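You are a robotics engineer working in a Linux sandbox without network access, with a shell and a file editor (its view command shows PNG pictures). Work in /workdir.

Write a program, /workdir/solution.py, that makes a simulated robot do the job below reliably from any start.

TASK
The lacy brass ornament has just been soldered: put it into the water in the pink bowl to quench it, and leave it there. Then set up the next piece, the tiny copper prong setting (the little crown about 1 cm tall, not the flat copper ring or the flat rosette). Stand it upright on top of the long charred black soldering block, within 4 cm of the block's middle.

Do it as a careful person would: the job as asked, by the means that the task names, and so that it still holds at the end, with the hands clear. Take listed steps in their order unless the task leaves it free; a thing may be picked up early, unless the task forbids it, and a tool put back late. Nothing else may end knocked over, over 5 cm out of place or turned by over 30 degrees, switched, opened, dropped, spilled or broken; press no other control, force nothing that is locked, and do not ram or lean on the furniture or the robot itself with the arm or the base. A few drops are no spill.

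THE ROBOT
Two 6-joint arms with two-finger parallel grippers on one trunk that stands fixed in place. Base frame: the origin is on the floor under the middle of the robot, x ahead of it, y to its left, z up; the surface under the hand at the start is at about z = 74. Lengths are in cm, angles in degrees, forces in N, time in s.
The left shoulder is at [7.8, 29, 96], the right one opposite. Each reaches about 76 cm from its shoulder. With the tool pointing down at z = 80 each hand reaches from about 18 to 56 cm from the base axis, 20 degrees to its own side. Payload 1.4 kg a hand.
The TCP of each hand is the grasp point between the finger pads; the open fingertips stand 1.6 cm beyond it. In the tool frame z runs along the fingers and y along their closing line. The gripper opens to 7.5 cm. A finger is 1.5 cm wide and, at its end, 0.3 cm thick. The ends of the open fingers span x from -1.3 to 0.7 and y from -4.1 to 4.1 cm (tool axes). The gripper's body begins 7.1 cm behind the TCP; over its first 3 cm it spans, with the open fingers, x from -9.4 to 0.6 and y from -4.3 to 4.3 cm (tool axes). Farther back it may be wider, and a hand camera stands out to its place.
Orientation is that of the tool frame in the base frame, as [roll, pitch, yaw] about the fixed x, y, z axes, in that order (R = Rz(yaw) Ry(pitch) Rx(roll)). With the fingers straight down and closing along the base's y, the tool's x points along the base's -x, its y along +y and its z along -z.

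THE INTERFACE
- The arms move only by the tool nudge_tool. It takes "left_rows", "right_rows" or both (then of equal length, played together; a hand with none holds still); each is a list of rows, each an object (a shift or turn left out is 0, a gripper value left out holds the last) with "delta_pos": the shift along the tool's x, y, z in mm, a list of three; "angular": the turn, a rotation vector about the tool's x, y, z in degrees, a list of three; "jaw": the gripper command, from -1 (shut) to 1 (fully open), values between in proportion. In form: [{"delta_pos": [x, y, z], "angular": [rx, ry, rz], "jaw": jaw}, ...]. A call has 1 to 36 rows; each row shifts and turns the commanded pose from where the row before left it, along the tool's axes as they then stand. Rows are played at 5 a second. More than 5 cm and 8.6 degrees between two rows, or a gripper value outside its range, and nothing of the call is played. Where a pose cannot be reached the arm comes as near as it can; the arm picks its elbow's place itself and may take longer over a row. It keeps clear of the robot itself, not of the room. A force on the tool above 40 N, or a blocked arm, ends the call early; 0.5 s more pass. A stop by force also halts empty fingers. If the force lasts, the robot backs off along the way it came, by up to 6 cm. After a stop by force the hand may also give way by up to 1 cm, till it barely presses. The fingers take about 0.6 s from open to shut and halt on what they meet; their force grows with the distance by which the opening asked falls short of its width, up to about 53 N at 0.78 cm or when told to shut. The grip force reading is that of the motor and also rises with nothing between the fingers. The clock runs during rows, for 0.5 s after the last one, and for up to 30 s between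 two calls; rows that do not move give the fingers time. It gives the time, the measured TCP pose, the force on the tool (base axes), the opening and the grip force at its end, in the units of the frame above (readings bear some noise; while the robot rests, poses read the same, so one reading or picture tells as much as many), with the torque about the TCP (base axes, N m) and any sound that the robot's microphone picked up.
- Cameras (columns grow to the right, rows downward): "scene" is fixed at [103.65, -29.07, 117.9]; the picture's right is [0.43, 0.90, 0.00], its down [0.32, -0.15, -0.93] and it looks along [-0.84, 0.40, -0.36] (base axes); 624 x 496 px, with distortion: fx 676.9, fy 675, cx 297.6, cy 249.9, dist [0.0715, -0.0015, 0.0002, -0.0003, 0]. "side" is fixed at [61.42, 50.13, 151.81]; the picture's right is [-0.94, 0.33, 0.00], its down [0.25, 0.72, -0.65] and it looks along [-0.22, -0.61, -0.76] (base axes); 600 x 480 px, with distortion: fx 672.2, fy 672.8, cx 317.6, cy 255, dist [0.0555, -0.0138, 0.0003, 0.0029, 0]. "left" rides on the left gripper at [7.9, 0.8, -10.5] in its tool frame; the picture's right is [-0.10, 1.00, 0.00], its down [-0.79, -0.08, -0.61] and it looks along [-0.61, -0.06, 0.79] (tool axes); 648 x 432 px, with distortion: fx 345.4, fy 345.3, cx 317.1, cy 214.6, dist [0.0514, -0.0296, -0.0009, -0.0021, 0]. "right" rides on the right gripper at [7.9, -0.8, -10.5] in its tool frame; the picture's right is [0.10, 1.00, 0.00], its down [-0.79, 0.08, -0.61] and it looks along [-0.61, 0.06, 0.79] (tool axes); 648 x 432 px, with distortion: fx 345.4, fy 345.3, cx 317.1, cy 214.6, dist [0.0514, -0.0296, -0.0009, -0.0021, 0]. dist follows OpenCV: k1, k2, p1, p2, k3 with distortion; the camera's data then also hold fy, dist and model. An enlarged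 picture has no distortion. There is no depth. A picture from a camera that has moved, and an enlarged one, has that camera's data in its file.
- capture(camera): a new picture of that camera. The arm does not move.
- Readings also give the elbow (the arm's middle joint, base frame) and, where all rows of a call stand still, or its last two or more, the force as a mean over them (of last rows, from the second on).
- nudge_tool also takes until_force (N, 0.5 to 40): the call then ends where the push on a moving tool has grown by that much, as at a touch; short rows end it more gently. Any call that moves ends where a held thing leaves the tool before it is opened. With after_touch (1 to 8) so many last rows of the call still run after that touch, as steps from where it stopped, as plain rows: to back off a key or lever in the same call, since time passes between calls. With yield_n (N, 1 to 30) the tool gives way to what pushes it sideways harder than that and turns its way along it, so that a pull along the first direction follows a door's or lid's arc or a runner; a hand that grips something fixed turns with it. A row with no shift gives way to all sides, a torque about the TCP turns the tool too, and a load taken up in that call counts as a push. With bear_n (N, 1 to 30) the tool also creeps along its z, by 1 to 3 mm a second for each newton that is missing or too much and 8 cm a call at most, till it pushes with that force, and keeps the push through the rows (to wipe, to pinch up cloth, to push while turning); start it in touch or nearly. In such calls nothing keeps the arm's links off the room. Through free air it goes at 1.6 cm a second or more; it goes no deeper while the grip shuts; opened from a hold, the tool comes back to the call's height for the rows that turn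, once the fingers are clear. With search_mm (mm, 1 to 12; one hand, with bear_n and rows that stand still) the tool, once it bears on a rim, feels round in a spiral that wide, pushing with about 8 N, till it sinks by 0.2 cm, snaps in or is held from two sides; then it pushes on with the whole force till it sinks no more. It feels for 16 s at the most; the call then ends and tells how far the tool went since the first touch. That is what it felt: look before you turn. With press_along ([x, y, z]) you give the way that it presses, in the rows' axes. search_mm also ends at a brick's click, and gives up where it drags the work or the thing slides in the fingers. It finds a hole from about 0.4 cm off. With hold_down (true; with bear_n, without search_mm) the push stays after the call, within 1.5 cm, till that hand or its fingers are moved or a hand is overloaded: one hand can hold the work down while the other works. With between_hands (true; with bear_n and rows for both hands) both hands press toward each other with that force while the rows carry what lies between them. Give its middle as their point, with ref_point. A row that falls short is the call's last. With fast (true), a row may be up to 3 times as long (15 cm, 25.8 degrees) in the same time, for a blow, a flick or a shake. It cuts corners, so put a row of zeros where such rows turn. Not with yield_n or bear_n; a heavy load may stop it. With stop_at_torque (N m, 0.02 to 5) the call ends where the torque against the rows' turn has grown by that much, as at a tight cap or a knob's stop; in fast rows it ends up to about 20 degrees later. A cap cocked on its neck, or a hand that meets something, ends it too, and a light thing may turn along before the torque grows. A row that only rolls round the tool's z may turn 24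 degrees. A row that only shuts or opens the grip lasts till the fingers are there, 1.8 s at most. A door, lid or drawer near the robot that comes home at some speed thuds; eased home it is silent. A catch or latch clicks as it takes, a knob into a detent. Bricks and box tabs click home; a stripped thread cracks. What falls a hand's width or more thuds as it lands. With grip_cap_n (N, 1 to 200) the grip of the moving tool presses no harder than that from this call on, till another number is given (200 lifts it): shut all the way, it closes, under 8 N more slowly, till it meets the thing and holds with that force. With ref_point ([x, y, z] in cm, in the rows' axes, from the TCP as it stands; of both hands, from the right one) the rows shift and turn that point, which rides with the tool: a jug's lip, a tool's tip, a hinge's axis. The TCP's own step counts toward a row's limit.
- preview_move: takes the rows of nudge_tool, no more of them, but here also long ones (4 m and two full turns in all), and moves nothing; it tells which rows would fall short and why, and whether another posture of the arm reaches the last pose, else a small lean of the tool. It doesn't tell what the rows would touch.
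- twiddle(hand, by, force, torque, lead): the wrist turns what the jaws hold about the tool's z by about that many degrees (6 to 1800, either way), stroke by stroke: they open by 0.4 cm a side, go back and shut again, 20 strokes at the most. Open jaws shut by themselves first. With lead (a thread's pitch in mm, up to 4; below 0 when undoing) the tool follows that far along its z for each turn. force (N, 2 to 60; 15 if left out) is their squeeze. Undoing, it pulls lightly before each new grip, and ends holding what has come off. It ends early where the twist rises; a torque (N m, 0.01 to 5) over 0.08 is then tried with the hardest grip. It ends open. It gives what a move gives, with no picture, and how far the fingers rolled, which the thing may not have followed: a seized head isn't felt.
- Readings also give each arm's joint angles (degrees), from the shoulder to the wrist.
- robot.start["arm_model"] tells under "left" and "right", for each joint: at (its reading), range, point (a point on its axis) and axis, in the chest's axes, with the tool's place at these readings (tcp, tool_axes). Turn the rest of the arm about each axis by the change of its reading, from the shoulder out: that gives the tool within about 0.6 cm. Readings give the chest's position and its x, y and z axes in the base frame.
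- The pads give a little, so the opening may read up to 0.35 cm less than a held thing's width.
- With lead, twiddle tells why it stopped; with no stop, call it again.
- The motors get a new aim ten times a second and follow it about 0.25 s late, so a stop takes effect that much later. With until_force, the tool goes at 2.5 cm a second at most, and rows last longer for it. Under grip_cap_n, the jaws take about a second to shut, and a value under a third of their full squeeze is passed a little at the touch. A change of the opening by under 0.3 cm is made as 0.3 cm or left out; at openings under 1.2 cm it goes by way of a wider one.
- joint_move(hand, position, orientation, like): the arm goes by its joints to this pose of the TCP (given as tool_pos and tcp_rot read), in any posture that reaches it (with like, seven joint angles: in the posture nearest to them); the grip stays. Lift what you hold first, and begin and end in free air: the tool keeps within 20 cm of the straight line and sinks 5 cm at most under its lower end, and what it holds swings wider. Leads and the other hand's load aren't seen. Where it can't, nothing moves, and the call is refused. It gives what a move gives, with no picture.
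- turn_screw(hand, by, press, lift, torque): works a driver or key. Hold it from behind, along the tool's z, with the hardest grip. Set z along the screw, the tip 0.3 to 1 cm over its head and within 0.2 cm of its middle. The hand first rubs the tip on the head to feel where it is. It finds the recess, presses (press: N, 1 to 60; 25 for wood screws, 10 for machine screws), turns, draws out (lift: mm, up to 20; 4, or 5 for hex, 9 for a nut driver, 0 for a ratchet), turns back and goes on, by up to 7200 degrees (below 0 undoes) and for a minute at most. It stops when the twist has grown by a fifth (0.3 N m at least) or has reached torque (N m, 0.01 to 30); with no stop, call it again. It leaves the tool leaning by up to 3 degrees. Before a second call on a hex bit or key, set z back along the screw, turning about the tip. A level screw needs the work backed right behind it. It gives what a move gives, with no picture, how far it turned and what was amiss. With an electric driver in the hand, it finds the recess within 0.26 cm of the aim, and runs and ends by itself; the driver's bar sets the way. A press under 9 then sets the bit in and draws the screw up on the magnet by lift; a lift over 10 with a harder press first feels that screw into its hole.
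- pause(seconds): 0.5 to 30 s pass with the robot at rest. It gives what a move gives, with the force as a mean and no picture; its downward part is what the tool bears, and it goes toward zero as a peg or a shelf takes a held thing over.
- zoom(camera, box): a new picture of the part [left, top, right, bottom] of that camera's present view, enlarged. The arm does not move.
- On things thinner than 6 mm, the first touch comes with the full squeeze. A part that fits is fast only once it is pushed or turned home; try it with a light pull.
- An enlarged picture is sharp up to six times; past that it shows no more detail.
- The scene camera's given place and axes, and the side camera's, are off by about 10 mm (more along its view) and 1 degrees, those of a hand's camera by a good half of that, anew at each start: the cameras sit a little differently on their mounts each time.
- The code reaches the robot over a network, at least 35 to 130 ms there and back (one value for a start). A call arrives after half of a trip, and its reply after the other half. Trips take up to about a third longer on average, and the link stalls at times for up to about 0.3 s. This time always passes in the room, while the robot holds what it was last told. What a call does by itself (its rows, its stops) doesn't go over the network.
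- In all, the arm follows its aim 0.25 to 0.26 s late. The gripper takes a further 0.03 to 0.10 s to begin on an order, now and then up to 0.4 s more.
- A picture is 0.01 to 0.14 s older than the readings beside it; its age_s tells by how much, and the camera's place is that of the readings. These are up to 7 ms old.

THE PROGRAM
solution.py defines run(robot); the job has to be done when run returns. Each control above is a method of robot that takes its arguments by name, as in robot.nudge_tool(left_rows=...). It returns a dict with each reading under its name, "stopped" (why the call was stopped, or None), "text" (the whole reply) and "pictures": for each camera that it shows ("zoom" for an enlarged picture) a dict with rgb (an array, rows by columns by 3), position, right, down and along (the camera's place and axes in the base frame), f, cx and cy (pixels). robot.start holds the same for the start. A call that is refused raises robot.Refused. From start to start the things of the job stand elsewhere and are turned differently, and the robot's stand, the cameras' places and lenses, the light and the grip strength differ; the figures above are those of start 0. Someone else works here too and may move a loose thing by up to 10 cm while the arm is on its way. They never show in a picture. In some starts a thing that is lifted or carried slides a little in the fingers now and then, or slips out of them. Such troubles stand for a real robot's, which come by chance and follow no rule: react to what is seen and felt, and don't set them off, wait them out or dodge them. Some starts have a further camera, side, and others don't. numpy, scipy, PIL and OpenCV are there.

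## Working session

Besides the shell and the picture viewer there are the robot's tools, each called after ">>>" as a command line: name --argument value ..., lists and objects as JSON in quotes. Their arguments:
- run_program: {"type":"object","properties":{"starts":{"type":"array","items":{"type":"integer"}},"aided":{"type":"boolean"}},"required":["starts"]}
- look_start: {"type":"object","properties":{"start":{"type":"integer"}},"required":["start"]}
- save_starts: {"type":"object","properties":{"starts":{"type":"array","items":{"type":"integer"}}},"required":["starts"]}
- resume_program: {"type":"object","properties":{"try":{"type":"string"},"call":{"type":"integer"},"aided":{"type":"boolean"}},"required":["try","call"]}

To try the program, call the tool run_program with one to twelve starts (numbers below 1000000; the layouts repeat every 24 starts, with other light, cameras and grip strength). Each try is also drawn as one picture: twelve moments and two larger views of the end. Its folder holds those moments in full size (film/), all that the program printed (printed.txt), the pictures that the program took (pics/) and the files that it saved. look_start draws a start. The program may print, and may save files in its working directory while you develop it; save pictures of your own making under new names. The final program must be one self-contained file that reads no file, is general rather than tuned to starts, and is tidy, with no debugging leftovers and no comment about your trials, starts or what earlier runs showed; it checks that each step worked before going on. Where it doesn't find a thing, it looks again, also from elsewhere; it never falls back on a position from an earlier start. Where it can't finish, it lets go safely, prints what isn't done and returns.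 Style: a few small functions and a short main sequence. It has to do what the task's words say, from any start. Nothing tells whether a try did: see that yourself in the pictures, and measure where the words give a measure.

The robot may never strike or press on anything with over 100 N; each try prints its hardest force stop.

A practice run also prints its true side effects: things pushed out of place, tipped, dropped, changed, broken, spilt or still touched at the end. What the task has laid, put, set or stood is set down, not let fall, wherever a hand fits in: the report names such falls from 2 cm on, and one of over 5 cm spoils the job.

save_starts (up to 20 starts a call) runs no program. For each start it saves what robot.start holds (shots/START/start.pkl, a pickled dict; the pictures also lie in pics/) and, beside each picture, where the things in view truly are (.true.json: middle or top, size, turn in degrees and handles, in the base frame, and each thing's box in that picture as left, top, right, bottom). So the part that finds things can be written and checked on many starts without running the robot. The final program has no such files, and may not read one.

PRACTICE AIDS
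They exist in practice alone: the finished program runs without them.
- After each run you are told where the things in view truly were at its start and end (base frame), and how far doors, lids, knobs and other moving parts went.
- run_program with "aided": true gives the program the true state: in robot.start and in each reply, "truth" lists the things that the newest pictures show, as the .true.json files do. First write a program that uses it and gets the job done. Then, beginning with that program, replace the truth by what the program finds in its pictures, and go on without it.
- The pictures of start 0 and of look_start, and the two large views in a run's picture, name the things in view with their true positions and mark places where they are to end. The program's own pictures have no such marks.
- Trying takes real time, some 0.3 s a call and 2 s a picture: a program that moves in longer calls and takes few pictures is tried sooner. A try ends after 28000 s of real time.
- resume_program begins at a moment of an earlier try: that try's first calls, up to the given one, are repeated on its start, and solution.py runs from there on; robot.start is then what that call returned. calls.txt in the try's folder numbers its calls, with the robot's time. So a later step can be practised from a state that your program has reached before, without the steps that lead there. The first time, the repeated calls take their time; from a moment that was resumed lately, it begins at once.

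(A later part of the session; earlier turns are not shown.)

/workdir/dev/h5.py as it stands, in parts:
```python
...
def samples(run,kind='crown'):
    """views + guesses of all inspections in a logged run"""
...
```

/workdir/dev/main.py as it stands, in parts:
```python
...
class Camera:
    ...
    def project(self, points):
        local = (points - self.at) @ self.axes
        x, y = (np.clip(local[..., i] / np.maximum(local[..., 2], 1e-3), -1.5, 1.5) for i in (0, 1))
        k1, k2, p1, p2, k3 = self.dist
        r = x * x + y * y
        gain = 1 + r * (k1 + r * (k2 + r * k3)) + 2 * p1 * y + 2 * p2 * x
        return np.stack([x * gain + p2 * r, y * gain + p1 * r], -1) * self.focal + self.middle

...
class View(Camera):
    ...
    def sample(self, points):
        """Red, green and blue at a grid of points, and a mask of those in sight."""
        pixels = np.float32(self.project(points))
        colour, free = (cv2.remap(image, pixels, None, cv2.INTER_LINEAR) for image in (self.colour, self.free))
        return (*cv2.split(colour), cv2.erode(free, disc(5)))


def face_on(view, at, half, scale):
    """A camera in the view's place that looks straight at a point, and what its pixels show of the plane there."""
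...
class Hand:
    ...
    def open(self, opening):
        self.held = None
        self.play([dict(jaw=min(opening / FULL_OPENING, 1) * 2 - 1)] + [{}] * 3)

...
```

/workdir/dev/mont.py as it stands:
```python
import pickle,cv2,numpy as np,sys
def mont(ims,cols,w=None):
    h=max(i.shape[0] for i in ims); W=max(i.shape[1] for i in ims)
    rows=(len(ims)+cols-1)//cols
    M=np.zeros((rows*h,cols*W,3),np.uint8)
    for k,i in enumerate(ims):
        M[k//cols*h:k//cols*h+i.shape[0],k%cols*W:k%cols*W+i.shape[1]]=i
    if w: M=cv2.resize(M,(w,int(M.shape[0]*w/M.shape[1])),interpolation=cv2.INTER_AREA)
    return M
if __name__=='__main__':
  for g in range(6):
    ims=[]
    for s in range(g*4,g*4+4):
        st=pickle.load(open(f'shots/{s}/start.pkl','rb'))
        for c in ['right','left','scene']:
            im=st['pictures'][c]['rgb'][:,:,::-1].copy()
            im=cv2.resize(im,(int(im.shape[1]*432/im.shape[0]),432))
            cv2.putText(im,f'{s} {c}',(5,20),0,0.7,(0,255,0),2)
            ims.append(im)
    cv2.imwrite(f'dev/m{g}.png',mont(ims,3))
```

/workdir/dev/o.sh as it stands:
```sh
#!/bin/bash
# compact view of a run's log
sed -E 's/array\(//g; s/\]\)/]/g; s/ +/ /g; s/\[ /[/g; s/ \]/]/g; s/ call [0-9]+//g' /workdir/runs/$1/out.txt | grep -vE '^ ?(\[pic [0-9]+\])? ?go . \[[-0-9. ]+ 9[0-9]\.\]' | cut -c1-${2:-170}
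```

View /workdir/runs/014_start30/film.png

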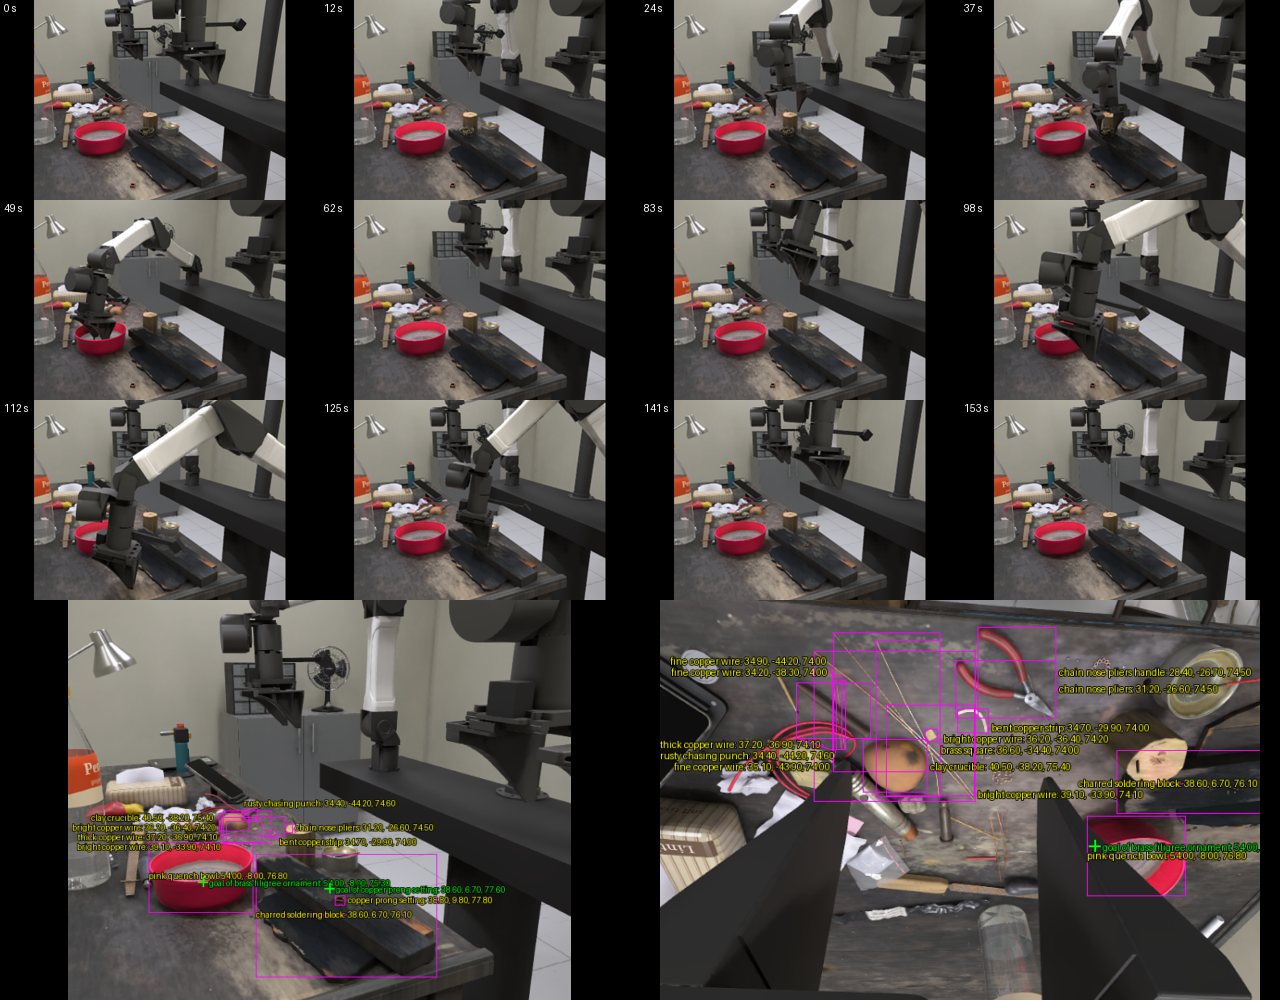

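View /workdir/dev/a.png

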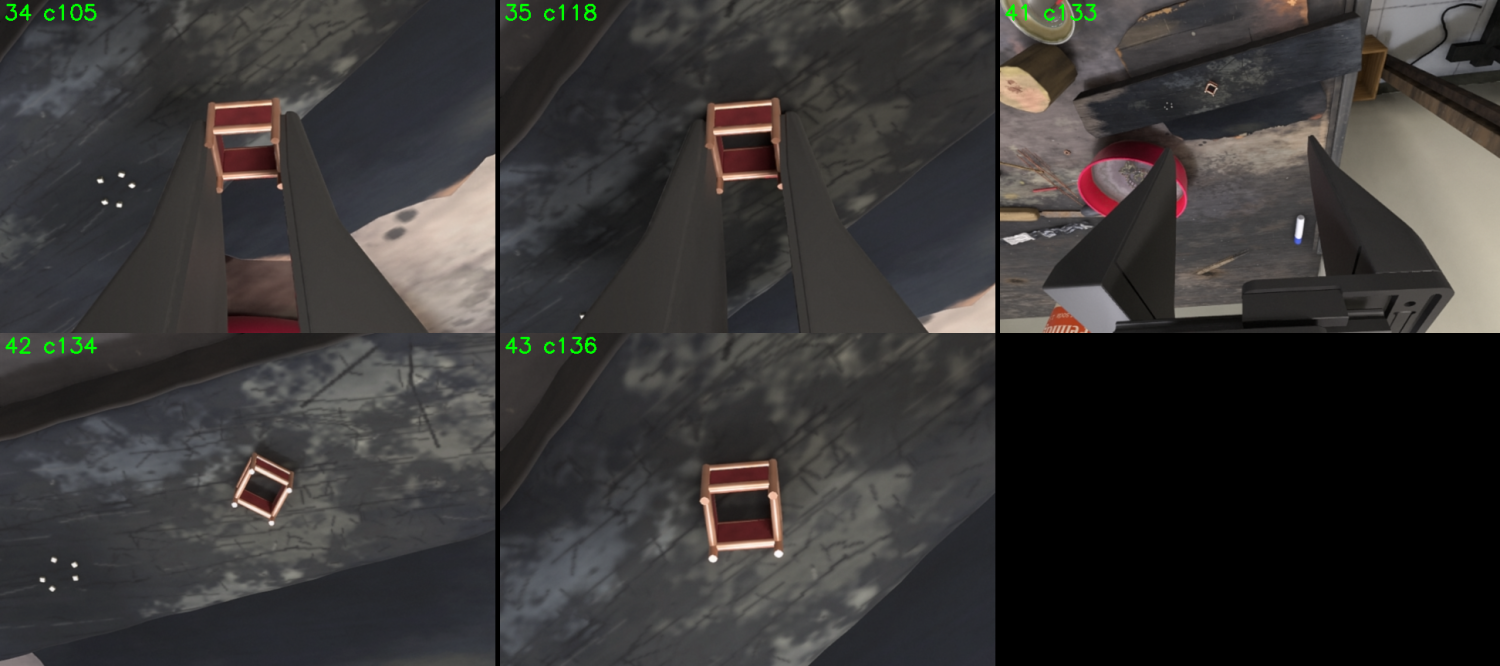

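```bash
cd /workdir; python3 -c "
import cv2,numpy as np
a=[cv2.imread('runs/014_start30/film/'+n) for n in ('10_141s.png','11_153s.png')]
print(a[0].shape)
cv2.imwrite('dev/a.png',np.hstack([cv2.resize(i[300:460,230:470],None,fx=3,fy=3) for i in a]))"; for s in 24 31; do dev/o.sh 014_start$s | grep -E "seen crown|^!|grip" | cut -c1-150; echo; done
```

```text
(400, 640, 3)
 grip 4.76
 seen crown guess [38.48 6.62 77.83] None
 seen crown guess [55.5 9. 74.45] ([55.78, 9.02, 74.21], [22.08, -1.28, -22.19], 22, [0., 0., 1.])
 seen crown guess [55.78 9.02 74.21] ([56. , 9.21, 74.53], [0.61, -1.12, -7.84], 22, [0., 0., 1.])
 seen crown guess [56. 9.21 74.53] None
! the crown has moved
 seen crown guess [38.43 6.65 77.83] None
 seen crown guess [65.12 9.75 74.45] ([65.5 , 9.82, 74.12], [31.87, -0.47, -22.11], 23, [0., 0., 1.])
 seen crown guess [65.5 9.82 74.12] ([65.36, 9.86, 74.3], [2.78, 1.35, -8.15], 23, [0., 0., 1.])
 seen crown guess [65.36 9.86 74.3] ([65.29, 9.8 , 74.34], [2.52, 1.31, -8.05], 23, [0., 0., 1.])
 seen crown guess [65.29 9.8 74.34] ([65.28, 9.8 , 74.24], [-0.33, 0.1 , -4.1], 23, [0., 0., 1.])
 seen crown guess [65.28 9.8 74.24] ([65.32, 9.74, 74.17], [0.11, -0.09, -1.91], 22, [0., 0., 1.])
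 seen crown guess [65.32 9.74 74.17] ([65.15, 9.71, 74.16], [-0.25, -0.05, -0.31], 20, [0., 0., 1.])
 grip 1.08
 seen crown guess [38.33 6.58 77.84] ([39.1 , 5.95, 77.81], [5.38, -4.44, -18.42], 56, [0., 0., 1.])
 seen crown guess [39.1 5.95 77.81] ([39.15, 5.9 , 77.68], [0.42, -0.09, -6.67], 56, [0., 0., 1.])

 grip 4.76
 seen crown guess [33.22 0.49 77.84] None
 seen crown guess [49.12 2.75 74.45] ([48.88, 2.91, 74.73], [15.19, -7.55, -21.71], -5, [0., -0., 1.])
 seen crown guess [48.88 2.91 74.73] ([49.15, 3.07, 75.], [1.01, 0.63, -7.6], -4, [0., -0., 1.])
 seen crown guess [49.15 3.07 75.] ([49.15, 3.12, 75.08], [0.61, 0.22, -7.34], -4, [0., -0., 1.])
 seen crown guess [49.15 3.12 75.08] None
! the crown has moved
 seen crown guess [33.43 0.21 77.84] None
 seen crown guess [46.12 6.88 74.45] ([45.91, 6.93, 75.13], [12.13, -3.41, -21.13], 37, [0., 0., 1.])
 seen crown guess [45.91 6.93 75.13] ([46.02, 7.5 , 74.92], [0.38, 0.15, -7.33], 37, [0., 0., 1.])
 seen crown guess [46.02 7.5 74.92] ([45.91, 7.57, 75.13], [0.28, 0.13, -6.93], 38, [0., 0., 1.])
 seen crown guess [45.91 7.57 75.13] ([45.95, 7.61, 74.93], [0.13, 0.1 , -4.01], 37, [0., 0., 1.])
 seen crown guess [45.95 7.61 74.93] ([45.98, 7.6 , 74.78], [0.18, -0.03, -2.15], 37, [0., 0., 1.])
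 seen crown guess [45.98 7.6 74.78] ([45.98, 7.58, 74.72], [-0.03, -0.09, -0.18], 37, [0., 0., 1.])
 grip 1.1
 seen crown guess [33.24 0.57 77.85] ([34.36, 0.14, 77.63], [0.63, -10.25, -18.5], 42, [0., 0., 1.])
 seen crown guess [34.36 0.14 77.63] ([33.55, 0.2 , 78.62], [-0.59, -0.1 , -5.27], 43, [0., 0., 1.])
```

View /workdir/dev/a.png

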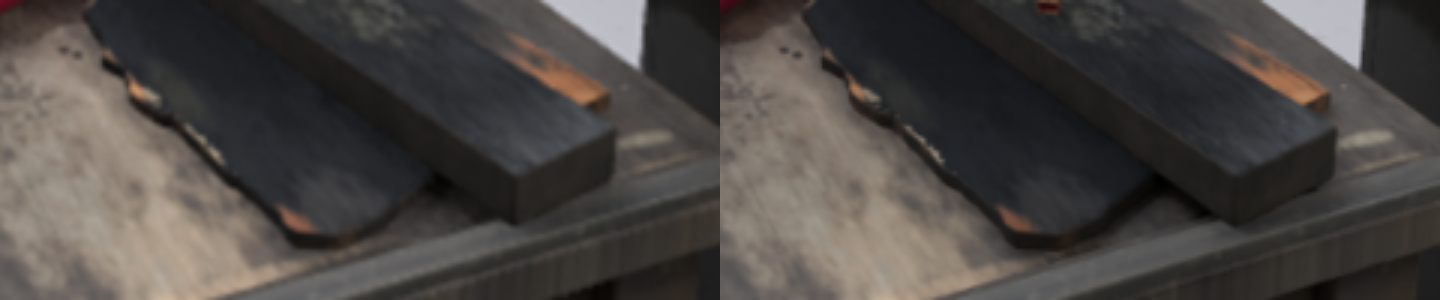

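```bash
cd /workdir; cat dev/h9.py; cat dev/h10.py; cat dev/mkset.py; ls runs | tr '\n' ' '; nproc
```

```text
import sys,time,io,contextlib
from h5 import *
Q=int(__import__('os').environ.get('Q',0))
for run in sys.argv[1:]:
    S=samples(run,'ornament')[:int(__import__('os').environ.get('N',99))]
    neg=[]
    for s in S:
        tr=s['f'].get('truth',{}).get('brass filigree ornament')
        t=time.time(); o=io.StringIO()
        with contextlib.redirect_stdout(o): P=fit_ornament(s['view'],s['guess'])
        near=tr and np.linalg.norm((s['guess']-tr['centre'])[:2])<5
        if s['res'] is not None and P: Q and print(run,s['j'],o.getvalue().strip(),'d',P.at-tr['centre'],round(bearing(P.axes[:,1])-90-s['res'][6]),P.axes[:,2],round(time.time()-t,1))
        elif not near and not P: neg.append(o.getvalue().split()[1] if o.getvalue() else '-')
        elif near or P or s['res'] is not None: print(run,s['j'],o.getvalue().strip(),'old',s['res'] is not None,'NONE' if not P else f"T {P.at-tr['centre']} n {P.axes[:,2]} leaf {P.axes[:,0]} tilt {tr['tilt']}")
    print('neg',neg)
import sys,re
from h5 import *
for run in sys.argv[1:]:
    F=frames(run); print('==',run); sc=''; on=False
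    for line in open(f'/workdir/runs/{run}/out.txt'):
        m=re.findall(r'\[pic (\d+)',line)
        if m: j=int(m[-1])
        line=re.sub(r'\[pic.*?\]','',line).strip()
        if 'drop at' in line: on=True
        if not on: continue
        if line.startswith('crown ['): sc=line[6:]
        elif line.startswith('seen crown'):
            t=F[j].get('truth',{}).get('copper prong setting')
            g=nums(line)
            if t and np.linalg.norm(g[:2]-t['centre'][:2])<4: print(j,sc,'None' if 'None' in line else f"{g[3:6]} rel {g[6:9]} {g[9]} n {g[10:13]}",'T',t['centre'],t['yaw'],t.get('tilt'))
            elif 'None' not in line: print(j,'FALSE?',sc,g)
        elif re.match('choose|grip|!|STOP',line): print('   ',re.sub(' +',' ',line))
import sys,glob,os,pickle
from h5 import *
D=pickle.load(open('cset.pkl','rb')) if os.path.exists('cset.pkl') else []
have={d['run'] for d in D}
for run in sys.argv[1:]:
    if run in have: continue
    neg=0
    for s in samples(run):
        t=s['f'].get('truth',{}).get('copper prong setting'); v=s['view']
        eye,points=face_on(v,s['guess'],2.2,30); col=np.dstack(v.sample(points)).astype(np.float32)
        pos=False
        if t: u=eye.project(np.array(t['centre'])); pos=abs(u-66).max()<50
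        if s['res'] is not None and t and np.linalg.norm(s['res'][:2]-t['centre'][:2])<2.5: pos=True
        if not pos:
            neg+=1
            if neg>8 and s['res'] is None: continue
        D.append(dict(run=run,j=s['j'],at=v.at,axes=v.axes,guess=s['guess'],col=col,pos=pos,t=t,res=s['res']))
pickle.dump(D,open('cset.pkl','wb')); print(len(D),sum(d['pos'] for d in D))
003_start0 004_start0 005_start0 006_start10 006_start14 006_start15 006_start2 006_start23 006_start7 007_start2 007_start7 008_start15 008_start2 008_start7 009_start1 009_start3 009_start4 009_start5 009_start6 009_start8 010_start11 010_start12 010_start13 010_start16 010_start9 011_start13 011_start16 011_start9 012_start17 012_start18 012_start19 012_start20 012_start21 013_start18 013_start19 013_start20 013_start22 014_start24 014_start25 014_start26 014_start27 014_start28 014_start29 014_start30 014_start31 2
```

```bash
cd /workdir; cat dev/h5.py; cat dev/h4.py 2>/dev/null | head -50; grep -c "seen ornament" runs/*/out.txt | tr '\n' ' '
```

```text
import sys,re,pickle; sys.path.insert(0,'/workdir/dev')
import main
from main import *
from v1 import frames
from mont import mont
np.set_printoptions(precision=2,suppress=True,linewidth=200)
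def nums(s): return np.array([float(x) for x in re.findall(r'-?\d+\.?\d*(?:e-?\d+)?',s)])
def samples(run,kind='crown'):
    """views + guesses of all inspections in a logged run"""
    F=frames(run); txt=open(f'/workdir/runs/{run}/out.txt').read(); cal={}; out=[]; j=None
    for line in txt.split('\n'):
        m=re.findall(r'\[pic (\d+)',line)
        if m: j=int(m[-1])
        m=re.search(r'survey (\w+) (\[.*?\]) (\[.*?\])',line)
        if m:
            h=m[1]; Fs=F[j-4:j+1]; f=Fs[0]; p=f['pic']; g=Pose(f['R'].T@(p['position']-f['pos']),Rotation.from_matrix(f['R'].T@np.c_[p['right'],p['down'],p['along']]).as_matrix())
            if h not in cal and (h=='left')==(kind=='crown'): cal[h]=fit_mount([x['pic'] for x in Fs],g,7.5),np.radians(nums(m[3]))
        m=re.search(r'seen '+kind+r' guess (\[.*?\]) (.*)',line)
        if m and F[j]['zoom']:
            f=F[j]; mo,lean=cal[f['hand']]; A=euler('z',bearing((f['pos']+f['R']@WRIST)[:2]-[6,30 if f['hand']=='left' else -30]))
            out.append(dict(run=run,j=j,view=View(f['pic'],Pose(f['pos'],turn(A@lean)@f['R']),mo,f['w']),guess=nums(m[1]),res=None if 'None' in m[2] else nums(m[2]),f=f))
    return out
def patch(view,guess,size=130):
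    d=np.linalg.norm(guess-view.at); ahead=(guess-view.at)/d; right=np.cross(view.axes[:,1],ahead); right/=np.linalg.norm(right)
    eye=Camera(dict(f=30*d,cx=size/2,cy=size/2),(view.at,np.c_[right,np.cross(ahead,right),ahead]))
    row,col=(np.mgrid[:size,:size]-size/2)/30; return eye,view.sample(guess+np.dstack([col,row])@eye.axes[:,:2].T)
if __name__=='__main__':
    ims=[]; D=[]
    for run in ('008_start2','008_start7','008_start15'):
        for s in samples(run):
            if s['res'] is None: continue
            X=s['res'][:3]; eye,(r,g,b,fr)=patch(s['view'],X,70); q=r-g; q-=np.median(q); y=g-b; y-=np.median(y); g=g-np.median(g)
            D.append((tuple([eye.at,eye.axes,eye.focal[0]]),X,s['res'][6],np.dstack([q,y,g]),s['f']['truth']['copper prong setting']['centre'][2]))
            ims.append(np.hstack([cv2.applyColorMap(np.uint8(np.clip(k,0,1)*255),cv2.COLORMAP_TURBO) for k in (q/.9,y/.9+.2,g/2+.5)]))
    pickle.dump(D,open('crowns.pkl','wb')); cv2.imwrite('a.png',cv2.resize(mont(ims,4),None,fx=2,fy=2)); print(len(D))
from h1 import *
import glob,os
from main import find_bowl,lace_in_water
C=pickle.load(open('cal2.pkl','rb')); B='pink quench bowl'; ims=[]
for run in RUNS+['007_start2','007_start7']:
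    F=frames(run); new=run[2]=='7'; c=C[run.replace('007','006'),'right']; print(run)
    for j in ((0,1,2,3,4,14,16,18,19,20,21,22) if new else (4,5,6,7,15,18,19)):
        f=F[j]; v=getview(f,c); t=f['truth'].get(B)
        if not t or f['zoom']: continue
        s,X=find_bowl(v); o=f['truth'].get('brass filigree ornament'); a=float(lace_in_water(v,X))
        print('   ',j,round(float(s),2),X-np.r_[t['centre'][:2],BOWL_RIM],'IN' if o and o['centre'][2]<76 else '--',round(a,2),end=' |')
    print()

runs/006_start10/out.txt:0 runs/006_start14/out.txt:0 runs/006_start15/out.txt:0 runs/006_start2/out.txt:0 runs/006_start23/out.txt:0 runs/006_start7/out.txt:0 runs/007_start2/out.txt:190 runs/007_start7/out.txt:120 runs/008_start15/out.txt:5 runs/008_start2/out.txt:5 runs/008_start7/out.txt:5 runs/009_start1/out.txt:5 runs/009_start3/out.txt:5 runs/009_start4/out.txt:10 runs/009_start5/out.txt:5 runs/009_start6/out.txt:5 runs/009_start8/out.txt:5 runs/010_start11/out.txt:160 runs/010_start12/out.txt:160 runs/010_start13/out.txt:131 runs/010_start16/out.txt:162 runs/010_start9/out.txt:147 runs/011_start13/out.txt:38 runs/011_start16/out.txt:11 runs/011_start9/out.txt:10 runs/012_start17/out.txt:0 runs/012_start18/out.txt:0 runs/012_start19/out.txt:0 runs/012_start20/out.txt:0 runs/012_start21/out.txt:0 runs/013_start18/out.txt:0 runs/013_start19/out.txt:0 runs/013_start20/out.txt:0 runs/013_start22/out.txt:0 runs/014_start24/out.txt:5 runs/014_start25/out.txt:5 runs/014_start26/out.txt:5 runs/014_start27/out.txt:190 runs/014_start28/out.txt:5 runs/014_start29/out.txt:5 runs/014_start30/out.txt:5 runs/014_start31/out.txt:5 
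```

```bash
cd /workdir/dev; cat > mko.py <<'E'
import sys,glob,os,pickle
from h5 import *
D=pickle.load(open('oset.pkl','rb')) if os.path.exists('oset.pkl') else []
have={d['run'] for d in D}
for run in sys.argv[1:]:
    if run in have: continue
    seen=[]
    for s in samples(run,'ornament'):
        t=s['f'].get('truth',{}).get('brass filigree ornament'); v=s['view']
        if run=='014_start27' and s['j']>11: t=dict(centre=np.array([45.6,-5.4,76.1]),tilt=60)
        elif not t and s['res'] is not None: t=dict(centre=s['res'][:3],tilt=0)
        key=np.r_[v.at,s['guess']]
        if any(abs(key-k).max()<1.0 for k in seen): continue
        seen.append(key)
        eye,points=face_on(v,s['guess'],6,20); col=np.dstack(v.sample(points)).astype(np.float16)
        pos=bool(t) and abs(eye.project(np.array(t['centre']))-120).max()<80
        D.append(dict(run=run,j=s['j'],at=v.at,axes=v.axes,guess=s['guess'],col=col,pos=pos,t=t,res=s['res']))
pickle.dump(D,open('oset.pkl','wb')); print(len(D),sum(d['pos'] for d in D))
E
python3 mko.py 007_start2 007_start7 008_start15 008_start2 008_start7 009_start{1,3,4,5,6,8} 010_start{11,12,13,16,9} 011_start{13,16,9} 014_start{24,25,26,27,28,29,30,31}
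cat > oshow.py <<'E'
import pickle,cv2,numpy as np,sys
from mont import mont
D=pickle.load(open('oset.pkl','rb')); ims=[]
for i,d in enumerate(D):
    if d['pos'] and d['t'].get('tilt',0)>15:
        c=d['col'].astype(np.float32); im=np.uint8(np.clip(np.exp(c[...,2::-1])*80*c[...,3:]**.0,0,255)); im[c[...,3]==0]//=3
        cv2.putText(im,f"{i} {d['run'][1:3]}s{d['run'][9:]} t{d['t']['tilt']:.0f}",(2,16),0,0.55,(0,255,0),1); ims.append(im)
print(len(ims)); cv2.imwrite('a.png',mont(ims[:80],10,2000))
E
python3 oshow.py
```

```text
331 219
63
```

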